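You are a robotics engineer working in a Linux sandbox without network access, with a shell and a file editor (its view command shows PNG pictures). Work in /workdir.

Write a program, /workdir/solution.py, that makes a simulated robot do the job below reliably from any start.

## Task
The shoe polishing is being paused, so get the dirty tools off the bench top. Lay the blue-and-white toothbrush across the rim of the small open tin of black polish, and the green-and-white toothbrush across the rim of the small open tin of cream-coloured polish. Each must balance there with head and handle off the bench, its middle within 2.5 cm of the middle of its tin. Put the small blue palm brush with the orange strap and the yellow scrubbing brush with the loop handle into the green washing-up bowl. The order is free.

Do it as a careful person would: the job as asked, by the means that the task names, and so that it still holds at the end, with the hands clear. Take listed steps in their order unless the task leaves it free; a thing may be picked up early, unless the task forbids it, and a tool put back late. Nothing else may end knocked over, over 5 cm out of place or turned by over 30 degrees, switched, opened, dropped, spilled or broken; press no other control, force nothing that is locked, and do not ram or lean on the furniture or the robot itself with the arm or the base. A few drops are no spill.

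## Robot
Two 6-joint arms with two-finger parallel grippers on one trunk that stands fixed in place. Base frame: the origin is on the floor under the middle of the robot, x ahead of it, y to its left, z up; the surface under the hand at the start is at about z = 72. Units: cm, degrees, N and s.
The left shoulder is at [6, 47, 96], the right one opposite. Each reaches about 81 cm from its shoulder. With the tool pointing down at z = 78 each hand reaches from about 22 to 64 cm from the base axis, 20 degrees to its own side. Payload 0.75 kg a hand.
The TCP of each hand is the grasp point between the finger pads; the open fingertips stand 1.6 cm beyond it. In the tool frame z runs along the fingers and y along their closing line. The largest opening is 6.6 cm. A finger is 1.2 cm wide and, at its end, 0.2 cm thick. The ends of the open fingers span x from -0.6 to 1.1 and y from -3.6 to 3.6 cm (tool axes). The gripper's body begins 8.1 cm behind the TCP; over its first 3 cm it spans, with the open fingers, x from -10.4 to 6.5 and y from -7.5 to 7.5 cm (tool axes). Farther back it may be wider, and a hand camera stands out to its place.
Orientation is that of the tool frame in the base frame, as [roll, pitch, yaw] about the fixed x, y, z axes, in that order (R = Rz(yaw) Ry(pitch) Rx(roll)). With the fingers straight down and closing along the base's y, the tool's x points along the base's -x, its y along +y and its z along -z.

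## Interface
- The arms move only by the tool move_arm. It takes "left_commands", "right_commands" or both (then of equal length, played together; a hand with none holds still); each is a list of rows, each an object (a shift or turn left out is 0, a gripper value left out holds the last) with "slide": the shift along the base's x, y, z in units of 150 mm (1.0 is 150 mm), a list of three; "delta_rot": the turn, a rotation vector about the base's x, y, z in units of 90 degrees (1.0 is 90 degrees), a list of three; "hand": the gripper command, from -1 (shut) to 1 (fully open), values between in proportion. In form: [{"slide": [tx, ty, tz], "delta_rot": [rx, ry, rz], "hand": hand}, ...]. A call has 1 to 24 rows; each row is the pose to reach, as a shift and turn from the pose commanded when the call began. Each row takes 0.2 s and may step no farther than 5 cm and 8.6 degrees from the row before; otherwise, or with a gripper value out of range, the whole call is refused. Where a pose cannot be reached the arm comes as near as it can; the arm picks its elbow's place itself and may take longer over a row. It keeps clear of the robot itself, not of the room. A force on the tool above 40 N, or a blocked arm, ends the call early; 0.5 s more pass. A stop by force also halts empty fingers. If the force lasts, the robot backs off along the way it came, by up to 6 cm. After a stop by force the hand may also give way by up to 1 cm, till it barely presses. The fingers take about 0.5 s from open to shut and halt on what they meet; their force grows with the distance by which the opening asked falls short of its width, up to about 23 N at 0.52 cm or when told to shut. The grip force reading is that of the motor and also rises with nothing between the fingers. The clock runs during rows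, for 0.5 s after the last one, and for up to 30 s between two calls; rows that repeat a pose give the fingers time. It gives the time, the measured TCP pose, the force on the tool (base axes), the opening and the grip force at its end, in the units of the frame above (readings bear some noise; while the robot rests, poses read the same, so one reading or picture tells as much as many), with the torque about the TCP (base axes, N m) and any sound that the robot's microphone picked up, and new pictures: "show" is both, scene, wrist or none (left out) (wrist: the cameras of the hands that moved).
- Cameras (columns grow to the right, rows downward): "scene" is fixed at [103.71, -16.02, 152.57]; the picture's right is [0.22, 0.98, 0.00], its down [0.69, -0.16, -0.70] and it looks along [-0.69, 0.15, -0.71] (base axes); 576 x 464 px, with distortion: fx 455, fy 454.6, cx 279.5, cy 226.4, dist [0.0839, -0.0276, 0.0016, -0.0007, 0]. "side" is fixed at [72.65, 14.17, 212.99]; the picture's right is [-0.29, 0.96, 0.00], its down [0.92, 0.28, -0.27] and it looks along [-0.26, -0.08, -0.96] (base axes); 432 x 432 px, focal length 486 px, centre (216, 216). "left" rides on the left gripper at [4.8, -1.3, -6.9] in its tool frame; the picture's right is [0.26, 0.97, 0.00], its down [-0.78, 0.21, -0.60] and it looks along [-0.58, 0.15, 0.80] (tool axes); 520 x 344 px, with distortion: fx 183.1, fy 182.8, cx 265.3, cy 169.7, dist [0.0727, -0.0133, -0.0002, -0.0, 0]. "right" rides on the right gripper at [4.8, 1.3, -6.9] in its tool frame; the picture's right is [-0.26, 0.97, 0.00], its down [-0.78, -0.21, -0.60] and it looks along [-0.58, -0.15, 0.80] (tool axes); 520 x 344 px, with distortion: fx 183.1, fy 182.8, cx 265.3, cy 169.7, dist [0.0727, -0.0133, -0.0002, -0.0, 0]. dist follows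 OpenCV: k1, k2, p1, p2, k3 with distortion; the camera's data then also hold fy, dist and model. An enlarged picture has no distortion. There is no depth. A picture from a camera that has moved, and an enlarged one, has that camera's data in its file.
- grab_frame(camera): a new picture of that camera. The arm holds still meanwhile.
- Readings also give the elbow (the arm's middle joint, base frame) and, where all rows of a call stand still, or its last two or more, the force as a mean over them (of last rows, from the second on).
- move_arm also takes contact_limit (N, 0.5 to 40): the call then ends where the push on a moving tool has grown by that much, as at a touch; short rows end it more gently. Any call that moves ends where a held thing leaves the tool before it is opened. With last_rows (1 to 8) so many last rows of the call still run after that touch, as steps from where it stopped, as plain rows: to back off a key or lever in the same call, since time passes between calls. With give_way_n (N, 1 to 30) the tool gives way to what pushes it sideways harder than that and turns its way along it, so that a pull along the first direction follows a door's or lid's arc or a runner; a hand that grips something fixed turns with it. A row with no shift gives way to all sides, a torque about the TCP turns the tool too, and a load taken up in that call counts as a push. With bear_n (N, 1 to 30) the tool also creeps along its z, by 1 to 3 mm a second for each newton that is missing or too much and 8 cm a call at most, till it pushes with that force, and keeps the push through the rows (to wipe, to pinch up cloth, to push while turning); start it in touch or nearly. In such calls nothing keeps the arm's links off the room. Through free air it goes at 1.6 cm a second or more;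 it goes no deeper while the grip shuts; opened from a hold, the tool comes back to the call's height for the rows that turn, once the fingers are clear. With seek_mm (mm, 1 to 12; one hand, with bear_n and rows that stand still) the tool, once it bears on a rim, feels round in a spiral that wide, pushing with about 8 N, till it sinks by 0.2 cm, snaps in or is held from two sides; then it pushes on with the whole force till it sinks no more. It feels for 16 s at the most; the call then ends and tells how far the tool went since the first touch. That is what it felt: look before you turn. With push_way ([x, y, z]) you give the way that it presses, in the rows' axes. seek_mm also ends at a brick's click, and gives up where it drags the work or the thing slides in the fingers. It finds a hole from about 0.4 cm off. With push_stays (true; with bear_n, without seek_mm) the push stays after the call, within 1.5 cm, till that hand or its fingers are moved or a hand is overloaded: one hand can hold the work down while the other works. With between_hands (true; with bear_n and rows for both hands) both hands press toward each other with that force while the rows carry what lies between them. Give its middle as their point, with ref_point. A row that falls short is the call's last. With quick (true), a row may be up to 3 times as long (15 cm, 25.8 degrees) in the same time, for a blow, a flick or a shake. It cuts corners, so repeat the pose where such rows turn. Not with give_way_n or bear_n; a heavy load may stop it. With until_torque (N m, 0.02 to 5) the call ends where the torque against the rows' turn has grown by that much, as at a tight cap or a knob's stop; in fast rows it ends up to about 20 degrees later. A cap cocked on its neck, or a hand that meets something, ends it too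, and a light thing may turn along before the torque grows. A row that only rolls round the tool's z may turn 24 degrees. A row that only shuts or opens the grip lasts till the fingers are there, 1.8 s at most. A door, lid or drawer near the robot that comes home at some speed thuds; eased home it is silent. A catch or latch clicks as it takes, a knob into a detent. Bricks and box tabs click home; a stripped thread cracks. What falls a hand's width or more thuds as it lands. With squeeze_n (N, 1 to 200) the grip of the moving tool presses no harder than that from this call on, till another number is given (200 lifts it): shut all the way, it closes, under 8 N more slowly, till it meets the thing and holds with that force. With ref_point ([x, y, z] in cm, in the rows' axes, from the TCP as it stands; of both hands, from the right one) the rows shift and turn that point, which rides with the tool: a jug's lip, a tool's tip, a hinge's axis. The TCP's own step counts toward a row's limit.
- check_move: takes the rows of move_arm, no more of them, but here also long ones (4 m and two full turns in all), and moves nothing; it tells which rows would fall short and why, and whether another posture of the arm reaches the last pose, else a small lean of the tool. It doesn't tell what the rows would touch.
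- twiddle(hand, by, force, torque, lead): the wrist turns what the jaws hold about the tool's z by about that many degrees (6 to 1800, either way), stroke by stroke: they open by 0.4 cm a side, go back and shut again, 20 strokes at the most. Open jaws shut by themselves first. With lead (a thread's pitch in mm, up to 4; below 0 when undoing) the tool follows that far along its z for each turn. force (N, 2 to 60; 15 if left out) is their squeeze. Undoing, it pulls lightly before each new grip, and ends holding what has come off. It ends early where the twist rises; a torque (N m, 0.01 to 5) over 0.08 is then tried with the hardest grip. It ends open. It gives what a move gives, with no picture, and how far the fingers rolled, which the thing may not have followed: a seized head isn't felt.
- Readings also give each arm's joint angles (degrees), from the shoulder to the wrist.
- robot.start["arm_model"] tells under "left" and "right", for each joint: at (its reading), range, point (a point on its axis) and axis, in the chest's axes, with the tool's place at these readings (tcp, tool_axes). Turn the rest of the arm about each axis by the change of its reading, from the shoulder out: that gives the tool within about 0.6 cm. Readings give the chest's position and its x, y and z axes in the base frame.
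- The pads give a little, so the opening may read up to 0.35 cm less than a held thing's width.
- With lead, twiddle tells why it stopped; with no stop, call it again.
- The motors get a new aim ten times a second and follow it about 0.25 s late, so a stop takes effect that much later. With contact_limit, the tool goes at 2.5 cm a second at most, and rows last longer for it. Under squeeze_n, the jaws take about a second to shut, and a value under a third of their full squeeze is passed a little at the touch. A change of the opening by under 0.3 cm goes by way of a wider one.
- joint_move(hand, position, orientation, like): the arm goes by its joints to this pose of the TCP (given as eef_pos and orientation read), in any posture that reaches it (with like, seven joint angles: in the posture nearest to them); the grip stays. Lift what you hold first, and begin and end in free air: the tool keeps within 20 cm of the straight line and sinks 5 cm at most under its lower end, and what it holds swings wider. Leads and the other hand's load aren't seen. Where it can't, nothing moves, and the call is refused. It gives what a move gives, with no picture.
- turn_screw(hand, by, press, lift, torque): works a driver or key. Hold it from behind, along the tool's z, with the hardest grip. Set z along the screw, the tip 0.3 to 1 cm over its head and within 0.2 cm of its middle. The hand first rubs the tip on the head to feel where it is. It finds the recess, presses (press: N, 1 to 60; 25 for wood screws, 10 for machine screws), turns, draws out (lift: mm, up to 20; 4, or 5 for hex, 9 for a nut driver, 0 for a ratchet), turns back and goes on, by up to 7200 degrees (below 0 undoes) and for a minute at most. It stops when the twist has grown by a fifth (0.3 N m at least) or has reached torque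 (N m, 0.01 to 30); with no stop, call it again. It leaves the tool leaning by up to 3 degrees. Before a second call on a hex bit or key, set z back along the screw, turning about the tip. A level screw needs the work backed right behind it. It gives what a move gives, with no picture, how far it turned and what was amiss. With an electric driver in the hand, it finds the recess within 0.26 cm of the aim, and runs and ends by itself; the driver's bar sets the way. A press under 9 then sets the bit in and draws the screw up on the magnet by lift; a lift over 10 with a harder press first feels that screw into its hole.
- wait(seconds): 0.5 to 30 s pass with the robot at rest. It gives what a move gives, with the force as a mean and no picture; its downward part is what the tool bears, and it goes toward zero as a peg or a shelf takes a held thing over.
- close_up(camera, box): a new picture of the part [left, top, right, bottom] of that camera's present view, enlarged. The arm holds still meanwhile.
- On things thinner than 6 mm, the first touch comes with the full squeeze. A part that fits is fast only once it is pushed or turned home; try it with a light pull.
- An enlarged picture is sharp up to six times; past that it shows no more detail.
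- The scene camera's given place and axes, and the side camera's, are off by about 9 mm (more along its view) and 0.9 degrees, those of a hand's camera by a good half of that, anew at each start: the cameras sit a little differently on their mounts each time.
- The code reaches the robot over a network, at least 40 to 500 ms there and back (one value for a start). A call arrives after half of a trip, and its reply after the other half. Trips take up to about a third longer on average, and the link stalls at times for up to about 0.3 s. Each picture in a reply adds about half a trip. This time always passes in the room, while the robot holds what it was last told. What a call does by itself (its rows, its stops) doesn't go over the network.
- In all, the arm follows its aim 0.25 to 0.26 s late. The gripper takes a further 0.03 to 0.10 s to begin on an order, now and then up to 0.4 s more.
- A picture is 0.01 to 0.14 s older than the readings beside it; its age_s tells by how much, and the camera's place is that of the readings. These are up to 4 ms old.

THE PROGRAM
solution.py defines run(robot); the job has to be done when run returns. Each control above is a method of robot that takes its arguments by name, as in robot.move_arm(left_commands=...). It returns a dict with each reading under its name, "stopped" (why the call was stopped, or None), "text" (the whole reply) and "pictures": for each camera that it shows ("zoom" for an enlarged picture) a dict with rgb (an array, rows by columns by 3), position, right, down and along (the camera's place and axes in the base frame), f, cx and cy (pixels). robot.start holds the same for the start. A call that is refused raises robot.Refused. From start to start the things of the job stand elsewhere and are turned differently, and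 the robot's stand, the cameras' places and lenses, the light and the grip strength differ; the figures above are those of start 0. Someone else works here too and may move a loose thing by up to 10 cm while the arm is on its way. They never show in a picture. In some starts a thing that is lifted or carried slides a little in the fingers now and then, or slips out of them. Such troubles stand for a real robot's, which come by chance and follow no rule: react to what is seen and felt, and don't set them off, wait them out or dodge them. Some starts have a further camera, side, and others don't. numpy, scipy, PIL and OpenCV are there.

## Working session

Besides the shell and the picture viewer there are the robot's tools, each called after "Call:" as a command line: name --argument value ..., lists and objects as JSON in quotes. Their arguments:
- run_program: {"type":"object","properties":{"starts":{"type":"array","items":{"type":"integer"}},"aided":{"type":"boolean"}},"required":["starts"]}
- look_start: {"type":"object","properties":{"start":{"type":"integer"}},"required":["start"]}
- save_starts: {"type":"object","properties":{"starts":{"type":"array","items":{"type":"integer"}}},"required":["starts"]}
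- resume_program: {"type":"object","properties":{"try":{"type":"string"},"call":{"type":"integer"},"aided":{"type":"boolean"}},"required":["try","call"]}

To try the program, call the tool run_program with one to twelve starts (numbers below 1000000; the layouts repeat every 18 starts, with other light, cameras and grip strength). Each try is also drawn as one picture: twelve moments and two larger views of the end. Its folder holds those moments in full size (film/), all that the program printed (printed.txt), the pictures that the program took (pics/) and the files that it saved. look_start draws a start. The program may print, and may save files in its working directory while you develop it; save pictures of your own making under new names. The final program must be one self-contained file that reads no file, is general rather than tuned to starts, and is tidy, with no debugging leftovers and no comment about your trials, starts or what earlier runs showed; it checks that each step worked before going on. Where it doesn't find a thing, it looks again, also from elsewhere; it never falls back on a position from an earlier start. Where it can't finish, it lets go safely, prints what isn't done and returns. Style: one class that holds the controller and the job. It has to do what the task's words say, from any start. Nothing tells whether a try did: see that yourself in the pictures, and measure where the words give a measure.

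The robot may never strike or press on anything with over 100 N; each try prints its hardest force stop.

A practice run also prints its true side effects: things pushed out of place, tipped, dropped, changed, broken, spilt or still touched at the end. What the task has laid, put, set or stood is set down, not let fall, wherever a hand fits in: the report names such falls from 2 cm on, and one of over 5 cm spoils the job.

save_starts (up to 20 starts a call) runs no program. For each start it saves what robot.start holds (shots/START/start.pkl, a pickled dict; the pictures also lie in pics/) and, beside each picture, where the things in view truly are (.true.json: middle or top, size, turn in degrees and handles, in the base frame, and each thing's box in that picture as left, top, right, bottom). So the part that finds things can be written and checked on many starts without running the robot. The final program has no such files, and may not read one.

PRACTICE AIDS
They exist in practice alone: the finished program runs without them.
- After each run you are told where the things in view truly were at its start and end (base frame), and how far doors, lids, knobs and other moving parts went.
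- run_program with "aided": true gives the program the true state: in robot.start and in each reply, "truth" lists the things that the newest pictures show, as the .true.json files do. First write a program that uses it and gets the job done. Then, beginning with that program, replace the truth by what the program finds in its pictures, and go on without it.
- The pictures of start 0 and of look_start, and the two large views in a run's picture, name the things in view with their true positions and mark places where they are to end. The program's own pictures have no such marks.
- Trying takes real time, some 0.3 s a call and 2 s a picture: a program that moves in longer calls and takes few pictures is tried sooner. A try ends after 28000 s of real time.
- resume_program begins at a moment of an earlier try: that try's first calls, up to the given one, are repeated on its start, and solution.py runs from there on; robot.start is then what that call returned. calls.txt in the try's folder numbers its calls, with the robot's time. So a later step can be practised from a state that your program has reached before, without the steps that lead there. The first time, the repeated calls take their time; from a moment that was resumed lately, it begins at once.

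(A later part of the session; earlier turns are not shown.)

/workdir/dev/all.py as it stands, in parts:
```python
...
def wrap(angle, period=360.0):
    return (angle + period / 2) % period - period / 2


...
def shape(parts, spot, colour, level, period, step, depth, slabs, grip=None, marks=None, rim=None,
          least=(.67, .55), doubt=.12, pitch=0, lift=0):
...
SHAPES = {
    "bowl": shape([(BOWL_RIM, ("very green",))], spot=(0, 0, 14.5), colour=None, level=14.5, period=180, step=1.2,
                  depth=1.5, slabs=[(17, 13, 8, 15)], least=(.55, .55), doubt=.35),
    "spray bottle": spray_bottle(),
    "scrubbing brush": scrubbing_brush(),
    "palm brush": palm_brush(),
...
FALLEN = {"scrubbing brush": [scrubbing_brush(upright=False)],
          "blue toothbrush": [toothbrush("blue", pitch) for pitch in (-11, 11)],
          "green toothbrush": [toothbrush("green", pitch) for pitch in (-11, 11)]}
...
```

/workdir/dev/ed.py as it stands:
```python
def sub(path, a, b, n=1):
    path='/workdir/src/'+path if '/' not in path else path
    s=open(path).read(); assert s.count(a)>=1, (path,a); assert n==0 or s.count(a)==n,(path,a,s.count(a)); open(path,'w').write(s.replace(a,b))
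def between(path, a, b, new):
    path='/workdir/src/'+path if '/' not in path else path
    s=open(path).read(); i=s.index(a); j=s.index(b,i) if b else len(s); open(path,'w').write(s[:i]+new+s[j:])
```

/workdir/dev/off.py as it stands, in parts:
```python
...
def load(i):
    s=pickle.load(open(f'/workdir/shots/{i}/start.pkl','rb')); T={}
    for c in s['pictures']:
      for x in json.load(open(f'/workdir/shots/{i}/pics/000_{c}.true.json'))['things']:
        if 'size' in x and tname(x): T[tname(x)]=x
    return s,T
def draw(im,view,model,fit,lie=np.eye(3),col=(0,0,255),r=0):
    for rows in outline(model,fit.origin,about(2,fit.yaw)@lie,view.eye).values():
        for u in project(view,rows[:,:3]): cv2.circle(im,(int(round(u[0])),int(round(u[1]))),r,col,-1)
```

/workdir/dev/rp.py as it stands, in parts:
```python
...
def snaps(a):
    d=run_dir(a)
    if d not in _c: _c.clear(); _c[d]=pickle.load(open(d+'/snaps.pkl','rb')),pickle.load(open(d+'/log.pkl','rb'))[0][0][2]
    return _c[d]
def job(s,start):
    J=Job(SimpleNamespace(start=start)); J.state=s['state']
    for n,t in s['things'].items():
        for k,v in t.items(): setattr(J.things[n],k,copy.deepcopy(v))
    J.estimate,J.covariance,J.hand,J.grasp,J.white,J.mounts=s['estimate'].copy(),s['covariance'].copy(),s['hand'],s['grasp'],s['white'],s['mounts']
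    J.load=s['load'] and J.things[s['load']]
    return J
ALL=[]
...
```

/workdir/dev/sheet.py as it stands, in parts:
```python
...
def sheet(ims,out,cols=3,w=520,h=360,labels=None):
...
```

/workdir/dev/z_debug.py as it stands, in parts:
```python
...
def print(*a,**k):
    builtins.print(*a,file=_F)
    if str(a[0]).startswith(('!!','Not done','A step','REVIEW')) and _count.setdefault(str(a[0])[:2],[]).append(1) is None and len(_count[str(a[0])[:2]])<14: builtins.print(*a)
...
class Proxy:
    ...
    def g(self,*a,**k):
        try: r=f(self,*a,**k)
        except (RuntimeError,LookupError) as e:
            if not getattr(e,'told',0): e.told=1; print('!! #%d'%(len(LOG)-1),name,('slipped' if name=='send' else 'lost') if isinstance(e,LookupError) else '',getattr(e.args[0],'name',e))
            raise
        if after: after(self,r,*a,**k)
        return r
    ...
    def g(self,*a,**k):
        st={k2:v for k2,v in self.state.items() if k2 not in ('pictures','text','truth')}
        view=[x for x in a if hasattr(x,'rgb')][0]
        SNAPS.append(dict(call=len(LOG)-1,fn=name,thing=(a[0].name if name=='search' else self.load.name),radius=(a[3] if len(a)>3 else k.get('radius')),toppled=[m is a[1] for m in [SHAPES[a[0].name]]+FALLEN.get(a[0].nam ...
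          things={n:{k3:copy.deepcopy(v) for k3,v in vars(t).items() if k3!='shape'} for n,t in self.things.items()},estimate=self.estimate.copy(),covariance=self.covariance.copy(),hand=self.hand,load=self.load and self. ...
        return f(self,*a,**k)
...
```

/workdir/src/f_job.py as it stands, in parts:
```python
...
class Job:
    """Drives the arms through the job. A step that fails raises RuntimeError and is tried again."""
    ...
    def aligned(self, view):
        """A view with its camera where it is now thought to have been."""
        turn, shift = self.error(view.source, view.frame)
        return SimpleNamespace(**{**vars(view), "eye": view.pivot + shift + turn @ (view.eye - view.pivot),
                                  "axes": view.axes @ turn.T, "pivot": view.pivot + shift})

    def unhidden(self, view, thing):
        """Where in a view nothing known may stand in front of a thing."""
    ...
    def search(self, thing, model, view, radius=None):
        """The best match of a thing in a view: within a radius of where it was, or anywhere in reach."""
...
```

Call:
run_program --starts '[69,70,71,72,73,74,88,106]' --aided true

```text
start 69: the program ran to its end; ended at 572 s after 324 calls; force stops 0; side effects: none; picture: runs/026_start69/film.png
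truly, at the start (base frame, cm): toothbrush middle [46.2, 42.6, 72.8], turned -90.0 degrees; tin of black polish middle [53.9, 34.8, 73.0], turned -11.0 degrees; toothbrush middle [45.4, -43.3, 72.8], turned -90.0 degrees; tin of clear polish middle [57.8, -25.5, 73.0], turned 95.0 degrees; blue palm brush middle [38.1, 37.6, 73.4], turned -153.0 degrees; washing up bowl middle [34.5, 3.2, 79.5], turned 96.0 degrees; scrubbing brush middle [29.9, -32.5, 76.2], turned 129.0 degrees
truly, at the end (base frame, cm): toothbrush middle [53.1, 34.4, 74.8], turned -100.0 degrees; tin of black polish middle [53.8, 34.8, 73.0], turned -11.0 degrees; toothbrush middle [62.9, -26.1, 72.8], turned -97.0 degrees; tin of clear polish middle [57.9, -25.5, 73.0], turned 95.0 degrees; blue palm brush middle [33.3, 10.6, 73.8], turned 101.0 degrees; washing up bowl middle [34.5, 3.2, 79.5], turned 96.0 degrees; scrubbing brush middle [34.6, -1.3, 76.6], turned -129.0 degrees; shoe cleaner spray trigger middle [55.9, -48.1, 90.0], turned to -0.0 degrees (shut 0.0, open 20.0); shoe cleaner spray middle [57.0, -51.0, 83.2], turned -70.0 degrees; sponge middle [60.0, -40.0, 73.6]
truly, parts that move: shoe cleaner spray trigger turns from 0 (shut) to 20 (open) degrees: -0 at the start, -0 to -0 on the way, -0 at the end
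!! #9 pick  the palm brush has moved
!! #138 send slipped green toothbrush
!! #158 pick  the fingers met something over the green toothbrush
!! #177 pick  the fingers met something over the green toothbrush
!! #186 pick  the green toothbrush has moved
!! #194 pick  the green toothbrush has moved
!! #202 pick  the green toothbrush has moved
!! #210 pick  the green toothbrush has moved
!! #216 pick  the green toothbrush has moved
REVIEW ['green toothbrush']
!! #225 pick  the green toothbrush has moved
!! #232 pick  the green toothbrush has moved
!! #240 pick  the green toothbrush has moved
!! #248 pick  the green toothbrush has moved
REVIEW ['green toothbrush']
REVIEW ['green toothbrush']
Not done: the green toothbrush isn't at the cream tin (the green toothbrush has moved).

start 70: the program ran to its end; ended at 255 s after 153 calls; force stops 0; side effects: none; picture: runs/026_start70/film.png
truly, at the start (base frame, cm): toothbrush middle [38.2, 37.9, 72.8], turned -90.0 degrees; tin of black polish middle [52.3, 29.6, 73.0], turned 2.0 degrees; toothbrush middle [41.8, -44.4, 72.8], turned -90.0 degrees; tin of clear polish middle [52.8, -29.5, 73.0], turned 129.0 degrees; blue palm brush middle [27.5, 24.6, 73.4], turned 10.0 degrees; washing up bowl middle [35.0, 0.8, 79.5], turned -94.0 degrees; scrubbing brush middle [32.2, -24.0, 76.2], turned -160.0 degrees; shoe cleaner spray trigger middle [56.0, -48.1, 90.0], turned to -0.0 degrees (shut 0.0, open 20.0)
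truly, at the end (base frame, cm): toothbrush middle [52.3, 28.8, 74.8], turned -100.0 degrees; tin of black polish middle [52.4, 29.6, 73.0], turned 1.0 degrees; toothbrush middle [52.1, -30.0, 74.8], turned -120.0 degrees; tin of clear polish middle [52.8, -29.5, 73.0], turned 127.0 degrees; blue palm brush middle [31.9, 6.8, 73.8], turned -60.0 degrees; washing up bowl middle [35.6, 0.9, 79.5], turned -95.0 degrees; scrubbing brush middle [34.5, -2.5, 76.6], turned -137.0 degrees; shoe cleaner spray trigger middle [56.0, -48.1, 90.0], turned to -0.0 degrees (shut 0.0, open 20.0); shoe cleaner spray middle [57.0, -51.0, 83.2], turned -70.0 degrees; sponge middle [60.0, -40.0, 73.6]
truly, parts that move: shoe cleaner spray trigger turns from 0 (shut) to 20 (open) degrees: -0 at the start, -0 to -0 on the way, -0 at the end
REVIEW []

start 71: the program ran to its end; ended at 265 s after 155 calls; force stops 0; side effects: none; picture: runs/026_start71/film.png
truly, at the start (base frame, cm): toothbrush middle [36.3, 36.2, 72.8], turned -90.0 degrees; tin of black polish middle [52.7, 44.6, 73.0], turned -166.0 degrees; toothbrush middle [45.5, -35.9, 72.8], turned -90.0 degrees; tin of clear polish middle [60.6, -17.3, 73.0], turned 156.0 degrees; blue palm brush middle [30.4, 27.8, 73.4], turned 103.0 degrees; washing up bowl middle [37.0, 5.8, 79.5], turned 174.0 degrees; scrubbing brush middle [30.7, -32.3, 76.2], turned 46.0 degrees; bamboo lacing stick middle [62.0, 22.5, 72.2], turned 65.0 degrees
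truly, at the end (base frame, cm): toothbrush middle [51.9, 44.1, 74.8], turned -72.0 degrees; tin of black polish middle [52.6, 44.6, 73.0], turned -166.0 degrees; toothbrush middle [61.2, -17.8, 74.8], turned -10.0 degrees; tin of clear polish middle [60.4, -17.4, 73.0], turned 156.0 degrees; blue palm brush middle [28.9, 10.5, 73.8], turned -37.0 degrees; washing up bowl middle [36.8, 5.9, 79.5], turned 174.0 degrees; scrubbing brush middle [39.5, 6.3, 76.6], turned -155.0 degrees; shoe cleaner spray trigger middle [56.0, -43.1, 90.0], turned to -0.0 degrees (shut 0.0, open 20.0); shoe cleaner spray middle [57.0, -46.0, 83.2], turned -70.0 degrees; sponge middle [60.0, -35.0, 73.6]
truly, parts that move: shoe cleaner spray trigger turns from 0 (shut) to 20 (open) degrees: -0 at the start, -0 to -0 on the way, -0 at the end
REVIEW []

start 72: the program ran to its end; ended at 292 s after 155 calls; force stops 0; side effects: none; picture: runs/026_start72/film.png
truly, at the start (base frame, cm): toothbrush middle [41.6, 25.9, 72.8], turned -90.0 degrees; tin of black polish middle [48.0, 38.3, 73.0], turned 102.0 degrees; toothbrush middle [42.9, -40.1, 72.8], turned -90.0 degrees; tin of clear polish middle [54.3, -29.2, 73.0], turned -44.0 degrees; blue palm brush middle [34.0, 40.1, 73.4], turned -28.0 degrees; washing up bowl middle [38.8, -3.0, 79.5], turned 175.0 degrees; scrubbing brush middle [32.7, -33.6, 76.2], turned -47.0 degrees
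truly, at the end (base frame, cm): toothbrush middle [47.8, 37.8, 74.8], turned -71.0 degrees; tin of black polish middle [48.3, 38.3, 73.0], turned 102.0 degrees; toothbrush middle [53.8, -29.7, 74.8], turned -130.0 degrees; tin of clear polish middle [54.4, -29.2, 73.0], turned -43.0 degrees; blue palm brush middle [34.2, -0.4, 73.8], turned -66.0 degrees; washing up bowl middle [38.8, -3.0, 79.5], turned 175.0 degrees; scrubbing brush middle [43.2, -3.5, 76.6], turned 55.0 degrees; shoe cleaner spray trigger middle [56.0, -48.1, 90.0], turned to -0.0 degrees (shut 0.0, open 20.0); shoe cleaner spray middle [57.0, -51.0, 83.2], turned -70.0 degrees; sponge middle [60.0, -40.0, 73.6]
truly, parts that move: shoe cleaner spray trigger turns from 0 (shut) to 20 (open) degrees: -0 at the start, -0 to -0 on the way, -0 at the end
!! #49 pick  the scrubbing brush has moved
REVIEW []

start 73: the program ran to its end; ended at 239 s after 147 calls; force stops 0; side effects: none; picture: runs/026_start73/film.png
truly, at the start (base frame, cm): toothbrush middle [42.2, 37.9, 72.8], turned -90.0 degrees; tin of black polish middle [50.3, 39.6, 73.0], turned 113.0 degrees; toothbrush middle [37.5, -31.5, 72.8], turned -90.0 degrees; tin of clear polish middle [50.1, -22.8, 73.0], turned 165.0 degrees; blue palm brush middle [30.2, 32.8, 73.4], turned 24.0 degrees; washing up bowl middle [40.0, 0.0, 79.5], turned -90.0 degrees; scrubbing brush middle [29.0, -38.4, 76.2], turned -72.0 degrees
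truly, at the end (base frame, cm): toothbrush middle [50.0, 38.9, 74.8], turned -70.0 degrees; tin of black polish middle [50.2, 39.7, 73.0], turned 113.0 degrees; toothbrush middle [49.4, -23.4, 74.8], turned -102.0 degrees; tin of clear polish middle [50.1, -22.8, 73.0], turned 167.0 degrees; blue palm brush middle [38.5, 4.3, 73.8], turned 30.0 degrees; washing up bowl middle [40.0, 0.0, 79.5], turned -90.0 degrees; scrubbing brush middle [39.8, -4.4, 76.6], turned 43.0 degrees; shoe cleaner spray trigger middle [55.9, -48.1, 90.0], turned to -0.0 degrees (shut 0.0, open 20.0); shoe cleaner spray middle [57.0, -51.0, 83.2], turned -70.0 degrees; sponge middle [60.0, -40.0, 73.6]
truly, parts that move: shoe cleaner spray trigger turns from 0 (shut) to 20 (open) degrees: -0 at the start, -0 to -0 on the way, -0 at the end
REVIEW []

start 74: the program ran to its end; ended at 245 s after 167 calls; force stops 0; side effects: none; picture: runs/026_start74/film.png
truly, at the start (base frame, cm): toothbrush middle [48.2, 28.6, 72.8], turned -90.0 degrees; tin of black polish middle [58.8, 21.6, 73.0], turned 86.0 degrees; toothbrush middle [51.5, -40.2, 72.8], turned -90.0 degrees; tin of clear polish middle [65.9, -26.3, 73.0], turned 106.0 degrees; blue palm brush middle [31.4, 27.0, 73.4], turned -176.0 degrees; washing up bowl middle [37.5, -6.1, 79.5], turned -92.0 degrees; scrubbing brush middle [34.7, -47.8, 76.2], turned -91.0 degrees
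truly, at the end (base frame, cm): toothbrush middle [58.3, 21.0, 74.8], turned -80.0 degrees; tin of black polish middle [58.8, 21.6, 73.0], turned 85.0 degrees; toothbrush middle [66.3, -26.3, 74.8], turned -1.0 degrees; tin of clear polish middle [66.1, -26.2, 73.0], turned 106.0 degrees; blue palm brush middle [35.2, 0.3, 73.8], turned 115.0 degrees; washing up bowl middle [37.5, -6.1, 79.5], turned -92.0 degrees; scrubbing brush middle [37.6, -10.6, 76.6], turned 44.0 degrees; shoe cleaner spray trigger middle [60.9, -53.1, 90.0], turned to -0.0 degrees (shut 0.0, open 20.0); shoe cleaner spray middle [62.0, -56.0, 83.2], turned -70.0 degrees
truly, parts that move: shoe cleaner spray trigger turns from 0 (shut) to 20 (open) degrees: -0 at the start, -0 to -0 on the way, -0 at the end
!! #9 pick  the palm brush has moved
!! #14 pick  the palm brush has moved
REVIEW []

start 88: the program ran to its end; ended at 272 s after 165 calls; force stops 0; side effects: none; picture: runs/026_start88/film.png
truly, at the start (base frame, cm): toothbrush middle [38.2, 37.9, 72.8], turned -90.0 degrees; tin of black polish middle [52.3, 29.6, 73.0], turned 2.0 degrees; toothbrush middle [41.8, -44.4, 72.8], turned -90.0 degrees; tin of clear polish middle [52.8, -29.5, 73.0], turned 129.0 degrees; blue palm brush middle [27.5, 24.6, 73.4], turned 10.0 degrees; washing up bowl middle [35.0, 0.8, 79.5], turned -94.0 degrees; scrubbing brush middle [32.2, -24.0, 76.2], turned -160.0 degrees
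truly, at the end (base frame, cm): toothbrush middle [51.9, 29.5, 74.8], turned -101.0 degrees; tin of black polish middle [52.4, 29.6, 73.0], turned 2.0 degrees; toothbrush middle [51.9, -30.1, 74.8], turned -110.0 degrees; tin of clear polish middle [52.8, -29.5, 73.0], turned 128.0 degrees; blue palm brush middle [37.7, -6.1, 73.8], turned 100.0 degrees; washing up bowl middle [35.0, 0.8, 79.5], turned -94.0 degrees; scrubbing brush middle [31.2, -2.1, 76.6], turned -93.0 degrees; shoe cleaner spray trigger middle [56.0, -48.1, 90.0], turned to -0.0 degrees (shut 0.0, open 20.0); shoe cleaner spray middle [57.0, -51.0, 83.2], turned -70.0 degrees; sponge middle [60.0, -40.0, 73.6]
truly, parts that move: shoe cleaner spray trigger turns from 0 (shut) to 20 (open) degrees: -0 at the start, -0 to -0 on the way, -0 at the end
REVIEW []

start 106: the program ran to its end; ended at 252 s after 147 calls; force stops 0; side effects: none; picture: runs/026_start106/film.png
truly, at the start (base frame, cm): toothbrush middle [38.2, 37.9, 72.8], turned -90.0 degrees; tin of black polish middle [52.3, 29.6, 73.0], turned 1.0 degrees; toothbrush middle [41.8, -44.4, 72.8], turned -90.0 degrees; tin of clear polish middle [52.8, -29.5, 73.0], turned 128.0 degrees; blue palm brush middle [27.5, 24.6, 73.4], turned 10.0 degrees; washing up bowl middle [35.0, 0.8, 79.5], turned -94.0 degrees; scrubbing brush middle [32.2, -24.0, 76.2], turned -161.0 degrees; shoe cleaner spray trigger middle [55.9, -48.1, 90.0], turned to -0.0 degrees (shut 0.0, open 20.0); bamboo lacing stick middle [62.0, 17.5, 72.2], turned 65.0 degrees
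truly, at the end (base frame, cm): toothbrush middle [51.9, 29.0, 74.8], turned -100.0 degrees; tin of black polish middle [52.3, 29.6, 73.0], turned 2.0 degrees; toothbrush middle [52.2, -30.3, 74.8], turned -110.0 degrees; tin of clear polish middle [52.7, -29.6, 73.0], turned 129.0 degrees; blue palm brush middle [32.7, 7.1, 73.8], turned -92.0 degrees; washing up bowl middle [35.0, 0.8, 79.5], turned -94.0 degrees; scrubbing brush middle [33.5, -4.1, 76.6], turned -138.0 degrees; shoe cleaner spray trigger middle [55.9, -48.1, 90.0], turned to -0.0 degrees (shut 0.0, open 20.0); shoe cleaner spray middle [57.0, -51.0, 83.2], turned -70.0 degrees; sponge middle [60.0, -40.0, 73.6]
truly, parts that move: shoe cleaner spray trigger turns from 0 (shut) to 20 (open) degrees: -0 at the start, -0 to -0 on the way, -0 at the end
REVIEW []
```

```bash
cd /workdir && grep -n "#13[0-9] \|#1[4-9][0-9] \|#20[0-3] \|^PLAN\|^!!" runs/026_start69/dbg.txt | awk -F: '$1>150' | grep -v "NOT SEEN" | cut -d: -f2- | cut -c1-175 | sed -n 1,125p
```

```text
      #130 t200.0 r n5 d[0.   0.01 4.  ] ->[44.83, -40.76, 77.07] F[1.1, 0.9, -10.0] w1.29 
      #131 t201.2 r n3 d[0.26 0.05 0.78] ->[44.96, -40.75, 77.78] F[-4.3, -0.8, -10.0] w1.29 
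      #132 t204.7 r n14 d[ 0.    0.01 22.  ] ->[45.85, -40.51, 99.62] F[-1.4, -0.4, -9.6] w1.29 
      #133 t207.2 r n10 d[11.27 16.8   0.16] ->[57.63, -23.83, 101.44] F[4.5, 1.5, 5.6] w1.29 
      #134 t209.6 r n9 d[ -0.48   0.12 -20.59] ->[56.6, -23.82, 80.69] F[6.6, 3.0, 4.6] w1.29 
  #135 load right at [ 57.62 -25.72  78.85] w 1.29 err [0.52 0.18] -1 tilt 5 z [78.5, 80.9]
  #135 seen right cream tin [ 58.17 -25.51  72.  ] -0 q0.95 v0.70 c1.00  err [0.3  0.24] -0 tilt 0 z [72.0, 74.0] [ 4.01 -3.11 -2.65  0.23  0.06 -0.  ]
      #136 t211.0 r n3 d[ 0.58 -0.13  0.  ] ->[56.73, -23.93, 80.28] F[-13.7, -7.0, 3.2] w1.29 
      #137 t212.1 r n3 d[ 0.45 -0.01  0.  ] ->[57.12, -23.9, 80.21] F[-21.0, -9.7, 3.2] w1.29 
      #138 t214.0 r n5 d[ 0.06 -0.04 -3.26] ->[57.55, -23.93, 77.29] F[-3.7, -2.1, 0.3] w0.00 stopped in row 5 (right hand): the held thing left the tool; the commanded pose i
!! #138 send slipped green toothbrush
      #139 t215.1 r n2 d[0 0 0] ->[57.53, -23.88, 77.29] F[-2.3, -2.2, -0.3] w2.40 
      #140 t216.7 r n5 d[-0.  0.  4.] ->[57.17, -24.12, 79.48] F[-4.2, -1.4, -8.7] w2.40 
      #141 t217.8 r n3 d[0.36 0.25 1.81] ->[57.54, -23.79, 81.14] F[-4.0, -1.3, -8.6] w2.40 
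      #142 t221.5 r n15 d[-7.19 -5.43 20.86] ->[51.38, -28.63, 102.83] F[-2.8, -2.1, -9.2] w2.40 
      #143 t222.7 r n2 d[0 0 0] ->[51.38, -28.61, 103.1] F[-3.7, -0.9, -8.6] w6.60 
  #144 seen right green toothbrush [ 63.6  -26.67  72.  ] 262 q0.87 v1.00 c1.00  err [ 0.68 -0.57] -1 tilt 0 z [72.0, 73.7] [ 3.62 -2.79 -2.32  0.17  0.05 -0.  ]
PLAN green toothbrush right cream tin cost 3.3 take 3.3 [-1.57 -0.21  2.08] [-0.28  0.17 -0.95] [ 57.98 -25.83  74.  ] 260
      #145 t226.1 r n2 d[0 0 0] ->[51.38, -28.62, 103.23] F[11.0, 5.1, 1.0] w3.82 
      #146 t229.2 r n12 d[  9.94   1.79 -16.62] ->[60.79, -27.1, 88.05] F[-8.8, -1.8, 2.0] w3.82 
  #147 seen right green toothbrush [ 62.75 -25.55  72.  ] -95 q0.87 v0.71 c1.00  err [-0.07  0.46] 1 tilt 0 z [72.0, 73.7] [ 4.6  -2.51 -1.6   0.21 -0.01 -0.03]
      #148 t232.2 r n6 d[ 1.84  3.   -9.94] ->[62.46, -24.38, 77.85] F[-24.7, -10.2, 3.9] w3.82 
  #149 seen right green toothbrush [ 62.9  -25.62  72.  ] -94 q0.84 v0.68 c1.00  err [-0.    0.48] 2 tilt 0 z [72.0, 73.7] [ 4.52 -2.64 -1.74  0.22 -0.01 -0.03]
      #150 t234.9 r n3 d[0.16 0.28 0.  ] ->[62.78, -24.06, 77.91] F[-13.7, -5.4, 4.8] w3.82 
      #151 t236.5 r n5 d[-0.16 -0.04 -2.72] ->[62.71, -23.98, 75.58] F[-7.9, -3.0, 5.2] w3.82 
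      #152 t237.6 r n3 d[-0.09 -0.12 -0.39] ->[62.71, -23.98, 75.54] F[-23.8, -9.0, 7.3] w3.77 
      #153 t238.8 r n3 d[-0.    0.   -0.35] ->[62.74, -23.98, 75.54] F[-22.4, -7.9, 10.5] w3.84 
      #154 t239.9 r n3 d[-0.    0.    0.41] ->[62.73, -23.97, 75.54] F[-24.1, -8.6, 8.3] w3.79 
      #155 t241.1 r n3 d[-0.    0.    0.78] ->[62.38, -24.17, 75.46] F[-25.0, -9.9, 3.3] w3.79 
      #156 t242.4 r n3 d[-0.    0.    0.49] ->[62.27, -24.19, 75.45] F[-12.2, -4.9, 0.2] w3.79 
      #157 t243.7 r n3 d[-0.    0.    0.31] ->[62.1, -24.21, 75.42] F[-14.5, -4.9, 0.2] w3.79 
      #158 t244.9 r n3 d[-0.    0.    0.31] ->[62.06, -24.27, 75.46] F[-15.5, -5.4, -1.5] w3.79 
  #158 touch 1.4485545697439477
!! #158 pick  the fingers met something over the green toothbrush
      #159 t246.4 r n5 d[-0.  0.  4.] ->[61.85, -24.29, 78.09] F[-4.9, -1.4, -7.9] w3.79 
      #160 t247.6 r n3 d[0.21 0.03 1.37] ->[62.12, -24.17, 79.44] F[0.5, 0.6, -8.0] w3.79 
PLAN green toothbrush right cream tin cost 4.2 take 4.1 [-0.99 -0.18  1.91] [-0.28  0.17 -0.95] [ 57.7  -25.74  74.  ] 240
      #161 t248.6 r n2 d[0 0 0] ->[62.16, -24.18, 79.52] F[2.1, 0.5, -8.6] w3.79 
      #162 t253.7 r n22 d[-4.85 -3.71  5.26] ->[57.38, -27.78, 85.15] F[5.9, 2.8, -6.6] w3.79 
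      #163 t256.1 r n9 d[3.55 0.9  1.67] ->[61.29, -26.69, 86.93] F[25.6, 8.1, -1.8] w3.79 
  #164 seen right green toothbrush [ 62.94 -26.25  72.  ] -96 q0.83 v1.00 c1.00  err [-0.05  0.4 ] 1 tilt 0 z [72.0, 73.7] [ 5.3  -2.43 -1.68  0.18  0.14 -0.05]
      #165 t259.4 r n6 d[ 1.36  1.81 -8.97] ->[63.03, -25.07, 80.67] F[1.7, 0.4, 4.4] w3.79 
  #166 seen right green toothbrush [ 62.76 -25.49  72.  ] -95 q0.87 v1.00 c1.00  err [-0.09  0.49] 2 tilt 0 z [72.0, 73.7] [ 5.36 -2.34 -1.52  0.17  0.06 -0.03]
      #167 t262.1 r n3 d[-0.44  0.36  0.  ] ->[62.27, -24.76, 80.16] F[-27.7, -10.4, 1.4] w3.79 
      #168 t263.2 r n3 d[0.32 0.05 0.  ] ->[62.54, -24.53, 80.08] F[-27.1, -8.4, 2.6] w3.79 
      #169 t264.8 r n5 d[ 0.05 -0.18 -3.5 ] ->[62.78, -24.64, 76.92] F[-4.1, -0.9, 5.6] w3.79 
      #170 t266.1 r n4 d[-0.19 -0.07 -1.89] ->[62.84, -24.64, 75.44] F[5.8, 2.4, 5.6] w3.79 
      #171 t267.3 r n3 d[-0.25 -0.07 -0.41] ->[62.83, -24.64, 75.43] F[-3.6, -1.0, 7.8] w3.78 
      #172 t268.5 r n3 d[-0.   0.  -0.4] ->[62.85, -24.65, 75.41] F[-20.6, -6.7, 10.4] w3.76 
      #173 t269.6 r n3 d[-0.    0.    0.41] ->[62.55, -24.76, 75.22] F[-23.2, -8.8, 9.6] w3.79 
      #174 t270.8 r n3 d[-0.    0.    0.86] ->[62.31, -24.83, 75.16] F[0.7, -0.1, 1.9] w3.82 
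      #175 t271.9 r n3 d[-0.    0.    0.41] ->[62.0, -24.95, 75.08] F[-10.6, -3.3, 0.9] w3.82 
      #176 t273.1 r n3 d[-0.    0.    0.35] ->[61.88, -24.98, 75.07] F[-5.0, -1.1, -0.7] w3.82 
      #177 t274.2 r n3 d[-0.    0.    0.25] ->[61.83, -25.01, 75.08] F[-8.1, -3.4, -2.2] w3.82 
  #177 touch 1.4789256170749212
!! #177 pick  the fingers met something over the green toothbrush
      #178 t275.8 r n5 d[-0.  0.  4.] ->[61.47, -25.08, 77.44] F[-4.1, -1.5, -8.1] w3.82 
      #179 t277.0 r n3 d[0.36 0.08 1.64] ->[61.95, -24.91, 79.11] F[2.9, 2.0, -7.4] w3.82 
PLAN green toothbrush right cream tin cost 10.2 take 10.2 [-1.09 -0.19  2.08] [-0.64  0.13 -0.75] [ 57.79 -25.78  74.  ] 250
      #180 t278.0 r n2 d[0 0 0] ->[61.99, -24.9, 79.23] F[6.2, 3.8, -7.4] w3.82 
      #181 t280.3 r n8 d[-0.  0. 10.] ->[62.41, -24.78, 89.04] F[-4.1, -1.2, -9.3] w3.82 
      #182 t285.2 r n22 d[  3.02 -10.69   0.19] ->[65.65, -35.44, 89.96] F[10.6, 2.5, -2.5] w3.82 
      #183 t287.8 r n10 d[-4.56  5.25  0.  ] ->[61.37, -30.13, 90.26] F[18.3, 3.5, -3.2] w3.82 
      #184 t289.0 r n3 d[-0.47 -0.08  0.  ] ->[60.81, -30.17, 90.19] F[26.0, 3.0, -3.0] w3.82 
      #185 t290.3 r n4 d[ 0.1  -0.04 -5.31] ->[61.08, -30.25, 87.23] F[5.6, 0.2, 5.9] w3.82 
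  #186 seen right green toothbrush TOPPLED-11 [ 61.57 -25.49  72.  ] 266 q0.84 v0.63 c1.00  err [-1.33  0.61] 2 tilt 0 z [72.0, 73.7] [ 4.51 -1.94 -1.21  0.09  0.03 -0.01]
!! #186 pick  the green toothbrush has moved
PLAN green toothbrush right cream tin cost 17.4 take 17.4 [-1.28 -0.1   2.49] [-0.14  0.17 -0.98] [ 57.7  -25.74  74.  ] 240
      #187 t292.7 r n2 d[0 0 0] ->[61.02, -30.25, 87.14] F[2.9, -0.1, 5.5] w3.82 
      #188 t294.4 r n5 d[-0.  0.  4.] ->[60.49, -30.27, 88.4] F[-2.5, 0.0, -9.9] w3.82 
      #189 t295.6 r n3 d[0.53 0.02 2.74] ->[61.27, -30.12, 91.12] F[-4.0, 0.4, -8.3] w3.82 
      #190 t300.5 r n22 d[-2.9  -1.3   0.02] ->[58.56, -31.78, 93.54] F[-28.6, -10.4, -6.7] w3.82 
      #191 t302.9 r n9 d[1.49 6.02 0.  ] ->[59.93, -25.78, 93.45] F[-27.2, -11.0, -4.2] w3.82 
      #192 t304.0 r n3 d[-0.05  0.4   0.  ] ->[60.02, -25.3, 91.57] F[30.6, 11.6, 2.6] w3.82 
      #193 t305.4 r n4 d[-0.14 -0.08 -4.29] ->[59.73, -25.38, 87.64] F[23.6, 9.8, 0.0] w3.82 
  #194 seen right green toothbrush [ 62.74 -26.33  72.  ] 265 q0.88 v1.00 c0.98  err [-0.16 -0.23] 2 tilt 0 z [72.0, 73.7] [ 3.95 -1.7  -1.06  0.06  0.02 -0.01]
!! #194 pick  the green toothbrush has moved
PLAN green toothbrush right cream tin cost 12.8 take 12.8 [-1.09 -0.19  2.08] [-0.64  0.13 -0.75] [ 57.78 -25.83  74.  ] 250
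      #195 t308.4 r n2 d[0 0 0] ->[59.71, -25.4, 87.69] F[16.1, 7.5, -1.7] w3.82 
      #196 t309.9 r n4 d[-0.    0.    3.19] ->[59.63, -25.43, 89.92] F[-3.8, -0.8, -8.7] w3.82 
      #197 t311.0 r n3 d[0.08 0.03 0.96] ->[59.72, -25.35, 91.14] F[15.0, 6.7, -2.7] w3.82 
      #198 t316.0 r n22 d[ 5.04 -9.   -0.26] ->[64.81, -34.18, 92.97] F[-26.9, -4.1, -4.7] w3.82 
      #199 t318.4 r n9 d[-3.87  3.71  0.  ] ->[61.34, -30.5, 93.4] F[-1.4, 1.2, 3.4] w3.82 
      #200 t319.5 r n3 d[-0.42 -0.1   0.  ] ->[60.62, -30.59, 91.12] F[25.9, 2.3, -1.0] w3.82 
      #201 t321.1 r n5 d[ 0.3  -0.01 -6.24] ->[61.11, -30.53, 87.24] F[6.0, 1.0, 5.5] w3.82 
  #202 seen right green toothbrush TOPPLED-11 [ 61.51 -25.65  72.  ] 266 q0.85 v0.63 c1.00  err [-1.39  0.45] 2 tilt 0 z [72.0, 73.7] [ 4.17 -1.94 -1.04  0.07  0.07 -0.01]
!! #202 pick  the green toothbrush has moved
PLAN green toothbrush right cream tin cost 17.4 take 17.3 [-1.28 -0.1   2.49] [-0.14  0.17 -0.98] [ 57.69 -25.79  74.  ] 240
      #203 t323.9 r n2 d[0 0 0] ->[61.07, -30.54, 87.15] F[3.7, -0.7, 3.7] w3.82 
!! #210 pick  the green toothbrush has moved
PLAN green toothbrush right cream tin cost 12.8 take 12.8 [-1.09 -0.19  2.08] [-0.64  0.13 -0.75] [ 57.77 -25.88  74.  ] 250
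!! #216 pick  the green toothbrush has moved
PLAN green toothbrush right cream tin cost 17.5 take 17.5 [-1.28 -0.1   2.49] [-0.14  0.17 -0.98] [ 57.63 -25.8   74.  ] 240
!! #225 pick  the green toothbrush has moved
PLAN green toothbrush right cream tin cost 12.8 take 12.8 [-1.09 -0.19  2.08] [-0.64  0.13 -0.75] [ 57.75 -25.88  74.  ] 250
!! #232 pick  the green toothbrush has moved
PLAN green toothbrush right cream tin cost 17.5 take 17.5 [-1.28 -0.1   2.49] [-0.14  0.17 -0.98] [ 57.6  -25.82  74.  ] 240
!! #240 pick  the green toothbrush has moved
PLAN green toothbrush right cream tin cost 12.9 take 12.9 [-1.09 -0.19  2.08] [-0.64  0.13 -0.75] [ 57.72 -25.89  74.  ] 250
!! #248 pick  the green toothbrush has moved
PLAN green toothbrush right cream tin cost 17.4 take 17.4 [-1.28 -0.1   2.49] [-0.14  0.17 -0.98] [ 57.63 -25.84  74.  ] 240
!! #256 pick  the green toothbrush has moved
PLAN green toothbrush right cream tin cost 12.8 take 12.8 [-1.09 -0.19  2.08] [-0.64  0.13 -0.75] [ 57.73 -25.91  74.  ] 250
!! #263 pick  the green toothbrush has moved
PLAN green toothbrush right cream tin cost 14.7 take 14.7 [-1.44 -0.11  2.58] [ 0.14  0.17 -0.98] [ 57.83 -25.94  74.  ] 260
!! #267 pick  the green toothbrush has moved
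PLAN green toothbrush right cream tin cost 12.7 take 12.7 [-1.09 -0.19  2.08] [-0.64  0.13 -0.75] [ 57.76 -25.94  74.  ] 250
!! #273 pick  the green toothbrush has moved
PLAN green toothbrush right cream tin cost 17.3 take 17.3 [-1.28 -0.1   2.49] [-0.14  0.17 -0.98] [ 57.68 -25.9   74.  ] 240
!! #282 pick  the green toothbrush has moved
PLAN green toothbrush right cream tin cost 7.4 take 7.4 [-1.25 -0.    1.81] [-0.53  0.   -0.85] [ 57.75 -25.97  74.  ] 250
!! #286 pick  the way to the green toothbrush has changed
PLAN green toothbrush right cream tin cost 10.3 take 10.3 [-1.09 -0.19  2.08] [-0.64  0.13 -0.75] [ 57.72 -25.97  74.  ] 250
!! #291 pick  the green toothbrush has moved
PLAN green toothbrush right cream tin cost 17.5 take 17.5 [-1.28 -0.1   2.49] [-0.14  0.17 -0.98] [ 57.63 -25.93  74.  ] 240
!! #299 pick  the green toothbrush has moved
PLAN green toothbrush right cream tin cost 12.9 take 12.9 [-1.09 -0.19  2.08] [-0.64  0.13 -0.75] [ 57.73 -25.98  74.  ] 250
!! #306 pick  the green toothbrush has moved
PLAN green toothbrush right cream tin cost 15.0 take 15.0 [-1.44 -0.11  2.58] [ 0.14  0.17 -0.98] [ 57.83 -26.01  74.  ] 260
!! #310 pick  the green toothbrush has moved
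PLAN green toothbrush right cream tin cost 12.8 take 12.8 [-1.09 -0.19  2.08] [-0.64  0.13 -0.75] [ 57.76 -26.    74.  ] 250
!! #316 pick  the green toothbrush has moved
PLAN green toothbrush right cream tin cost 13.0 take 13.0 [-1.44 -0.11  2.58] [ 0.14  0.17 -0.98] [ 57.86 -26.03  74.  ] 260
!! #320 pick  the green toothbrush has moved
```

```bash
cd /workdir && cat > dev/bm.py <<'E'
import pickle,sys,numpy as np
for d in sys.argv[1:]:
    LOG,_=pickle.load(open(f'/workdir/runs/{d}/log.pkl','rb')); last=None; li=0; out=[]
    for i,(n,kw,r) in enumerate(LOG):
        for x in r.get('truth') or []:
            if x['name']=='washing up bowl' and 'centre' in x:
                c=np.array(x['centre'][:2])
                if last is not None and np.linalg.norm(c-last)>.15: out.append('#%d-%d %s'%(li,i,np.round(c-last,1)))
                last,li=c,i
    if out: print(d,out)
E
python3 dev/bm.py $(ls runs | grep -E "^02[056]_")
```

```text
025_start66 ['#75-76 [-0.1 -0.2]']
025_start68 ['#65-66 [-0.1 -0.2]']
026_start70 ['#32-33 [0.5 0.2]']
026_start71 ['#30-31 [-0.2  0.1]']
```

```bash
cd /workdir/dev && export OMP_NUM_THREADS=1 && cat rp.py && grep -n "#186\|#194" ../runs/026_start69/dbg.txt | cut -c1-150
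```

```text
"""replay of logged searches"""
import off
from off import *
import glob,copy
def run_dir(a): return sorted(glob.glob(f'/workdir/runs/{a}*'))[-1] if not glob.glob(f'/workdir/runs/{a}') else f'/workdir/runs/{a}'
_c={}
def snaps(a):
    d=run_dir(a)
    if d not in _c: _c.clear(); _c[d]=pickle.load(open(d+'/snaps.pkl','rb')),pickle.load(open(d+'/log.pkl','rb'))[0][0][2]
    return _c[d]
def job(s,start):
    J=Job(SimpleNamespace(start=start)); J.state=s['state']
    for n,t in s['things'].items():
        for k,v in t.items(): setattr(J.things[n],k,copy.deepcopy(v))
    J.estimate,J.covariance,J.hand,J.grasp,J.white,J.mounts=s['estimate'].copy(),s['covariance'].copy(),s['hand'],s['grasp'],s['white'],s['mounts']
    J.load=s['load'] and J.things[s['load']]
    return J
ALL=[]
_cs=off.colour_share
def _share(view,classes,known,model,fit,unseen):
    ALL.append(fit); return _cs(view,classes,known,model,fit,unseen)
off.colour_share=_share
if __name__=='__main__':
    ims=[];lab=[]
    for a in sys.argv[1:]:
        if ':' in a: d,a=a.split(':')
        S,start=snaps(d)
        for s in [s for s in S if s['call']==int(a) and s['thing']!='spray bottle'][:1]:
            J=job(s,start); t=J.things[s['thing']]; ALL.clear(); f=J.search(t,FALLEN[t.name][s['toppled']-1] if s.get('toppled') else SHAPES[t.name],s['view'],s['radius']); v=J.aligned(s['view']); k=J.unhidden(v,t)
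            im=v.rgb[:,:,::-1].copy(); im[k==0]=im[k==0]//2+[70,0,70]; x=s['truth'].get(t.name)
            print(d,a,t.name,'FOUND' if f else 'none',['%s %.0f q%.2f v%.2f c%.2f'%(g.origin[:2]-x['centre'][:2],wrap(g.yaw-x['yaw'],t.shape.period or 1),g.quality,g.visible,g.colour) for g in ALL])
            for g in ALL[::-1]: draw(im,v,g.shape,g,np.eye(3),(0,0,255) if g is f else (0,255,255),1)
            ims.append(im); lab.append(d+' #'+a)
    sheet(ims,'/workdir/dev/a.png',3,520,344,lab)
242:  #186 seen right green toothbrush TOPPLED-11 [ 61.57 -25.49  72.  ] 266 q0.84 v0.63 c1.00  err [-1.33  0.61] 2 tilt 0 z [72.0, 73.7] [ 4.51 -1.94
243:!! #186 pick  the green toothbrush has moved
252:  #194 NOT SEEN right green toothbrush (14,)
253:  #194 NOT SEEN right green toothbrush (14,)
254:  #194 seen right green toothbrush [ 62.74 -26.33  72.  ] 265 q0.88 v1.00 c0.98  err [-0.16 -0.23] 2 tilt 0 z [72.0, 73.7] [ 3.95 -1.7  -1.06  0.0
255:!! #194 pick  the green toothbrush has moved
```

```bash
cd /workdir/dev && export OMP_NUM_THREADS=1 && cat > rp3.py <<'E'
"""all models' searches at some calls"""
from rp import *
ims=[];lab=[]
for a in sys.argv[1:]:
    if ':' in a: d,a=a.split(':')
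    S,start=snaps(d)
    ss=[s for s in S if s['call']==int(a) and s['thing']!='spray bottle']; s=ss[0]
    J=job(s,start); t=J.things[s['thing']]; v=J.aligned(s['view']); k=J.unhidden(v,t); x=s['truth'].get(t.name)
    im=v.rgb[:,:,::-1].copy(); im[k==0]=im[k==0]//2+[70,0,70]
    for m,col in zip([SHAPES[t.name]]+FALLEN.get(t.name,[]),((0,0,255),(0,255,255),(255,255,0))):
        ALL.clear(); f=J.search(t,m,s['view'],s['radius'])
        print(a,m.pitch,'FOUND s%.2f'%f.score if f else 'none',['%s %.0f q%.2f v%.2f c%.2f'%(g.origin[:2]-x['centre'][:2],wrap(g.yaw-x['yaw'],t.shape.period or 1),g.quality,g.visible,g.colour) for g in ALL[:3]])
        if f: draw(im,v,f.shape,f,np.eye(3),col,0)
    ims.append(im); lab.append(d+' #'+a)
sheet(ims,'/workdir/dev/a.png',2,780,516,lab)
E
python3 rp3.py 026_start69:186 194
```

```text
186 0 none ['[-1.71 -1.14] 2 q0.00 v0.00 c1.00']
186 -11 none ['[-1.71 -1.14] 2 q0.00 v0.00 c1.00']
186 11 none ['[-1.71 -1.14] 2 q0.00 v0.00 c1.00']
194 0 none ['[-2.68  2.23] 16 q0.11 v1.00 c0.42', '[ 5.36 11.41] 108 q0.38 v1.00 c0.39', '[-1.65 10.73] -90 q0.33 v1.00 c0.00']
194 -11 none ['[-0.64  2.23] 4 q0.07 v1.00 c0.43', '[ 5.51 11.35] 106 q0.36 v1.00 c0.35', '[-11.3   10.94] 100 q0.35 v1.00 c0.29']
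194 11 none ['[-2.71  2.23] 14 q0.12 v1.00 c0.43', '[ 5.37 11.44] 112 q0.38 v1.00 c0.41', '[-9.82 11.05] 108 q0.33 v1.00 c0.29']
```

View /workdir/dev/a.png

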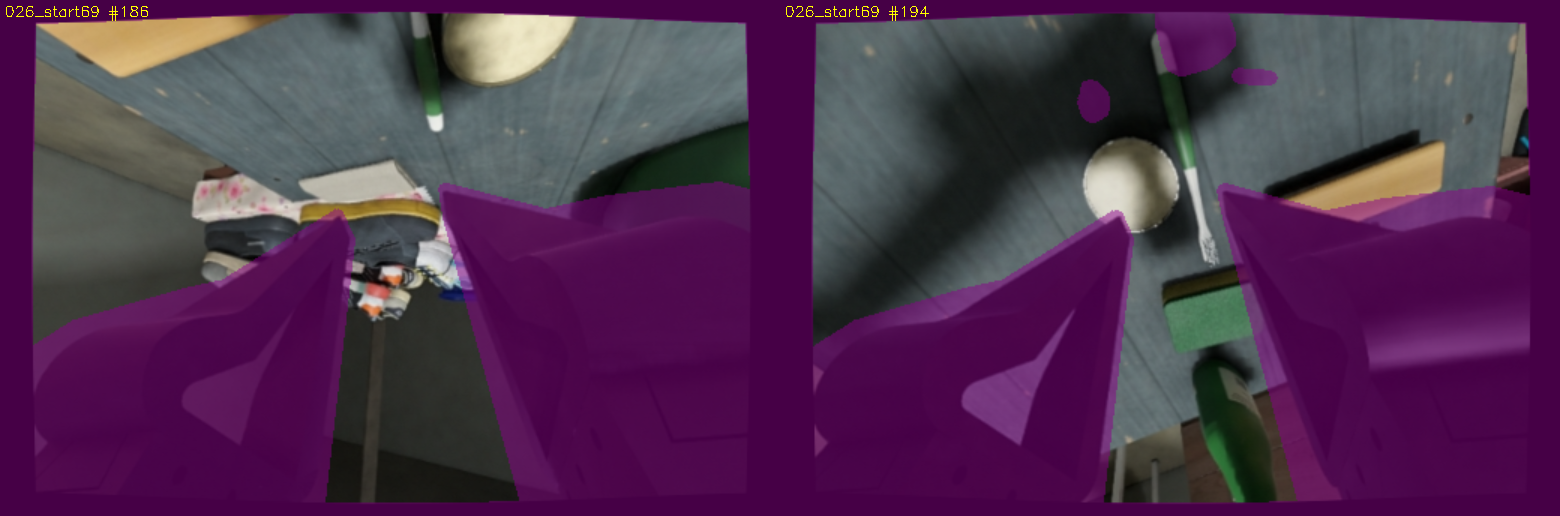

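```bash
cd /workdir/dev && export OMP_NUM_THREADS=1 && python3 - <<'E'
from ed import *
sub('/workdir/dev/rp.py',"    J=Job(SimpleNamespace(start=start));","    if 'side' not in s['white']: start={**start,'pictures':{k:v for k,v in start['pictures'].items() if k!='side'}}\n    J=Job(SimpleNamespace(start=start));")
E
python3 rp3.py 026_start69:186 194 202 216
```

```text
186 0 FOUND s0.18 ['[-1.    1.38] 4 q0.87 v0.59 c1.00', '[-0.98  1.38] 5 q0.87 v0.59 c1.00', '[-0.53  8.32] -178 q0.57 v0.91 c0.99']
186 -11 FOUND s0.36 ['[ 0.5  -0.69] -5 q0.12 v0.59 c0.00', '[-1.33  0.61] 2 q0.84 v0.63 c1.00', '[-1.05  6.07] -178 q0.50 v0.66 c0.83']
186 11 FOUND s0.11 ['[0.56 0.51] 1 q0.11 v0.63 c0.00', '[-1.01  5.58] -179 q0.55 v0.91 c0.98', '[-2.05 -3.07] 1 q0.71 v0.40 c0.68']
194 0 FOUND s0.47 ['[-0.37  0.34] 2 q0.73 v0.96 c0.96', '[-0.4   0.35] 2 q0.73 v0.96 c0.95', '[0.12 6.85] -178 q0.71 v0.68 c0.99']
194 -11 none ['[-0.31  1.06] 1 q0.64 v0.96 c0.91', '[-0.4  -0.12] 0 q0.78 v1.00 c0.99', '[0.2  6.76] -177 q0.81 v0.68 c0.99']
194 11 none ['[-0.4  -0.05] 4 q0.80 v0.98 c0.98', '[0.19 6.69] -180 q0.70 v0.69 c0.98', '[ 0.71 -0.6 ] 12 q0.36 v0.73 c0.63']
202 0 FOUND s0.16 ['[-1.03  1.27] 5 q0.86 v0.60 c1.00', '[-1.05  1.28] 5 q0.86 v0.60 c1.00', '[-0.6   8.15] -178 q0.57 v0.91 c0.99']
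202 -11 FOUND s0.37 ['[ 0.47 -0.47] -5 q0.11 v0.61 c0.00', '[-1.39  0.45] 2 q0.85 v0.63 c1.00', '[-1.12  6.02] -178 q0.47 v0.67 c0.84']
202 11 FOUND s0.10 ['[ 0.53 -0.14] 2 q0.08 v0.61 c0.00', '[-1.11  5.59] -178 q0.54 v0.93 c0.98', '[-1.18 -3.2 ] 9 q0.66 v0.41 c0.66']
216 0 FOUND s0.16 ['[-1.18  1.13] 4 q0.86 v0.69 c1.00', '[-1.17  1.14] 4 q0.86 v0.69 c1.00', '[-0.73  8.1 ] -177 q0.59 v1.00 c0.99']
216 -11 FOUND s0.38 ['[ 0.41 -0.07] -2 q0.17 v0.74 c0.00', '[-1.58  0.31] 2 q0.83 v0.75 c1.00', '[-1.95  7.64] -168 q0.46 v0.75 c0.75']
216 11 none ['[ 0.32 -0.85] 3 q0.15 v0.67 c0.00', '[-1.28  5.02] -178 q0.53 v1.00 c0.98', '[-2.71 -3.62] -2 q0.59 v0.46 c0.45']
```

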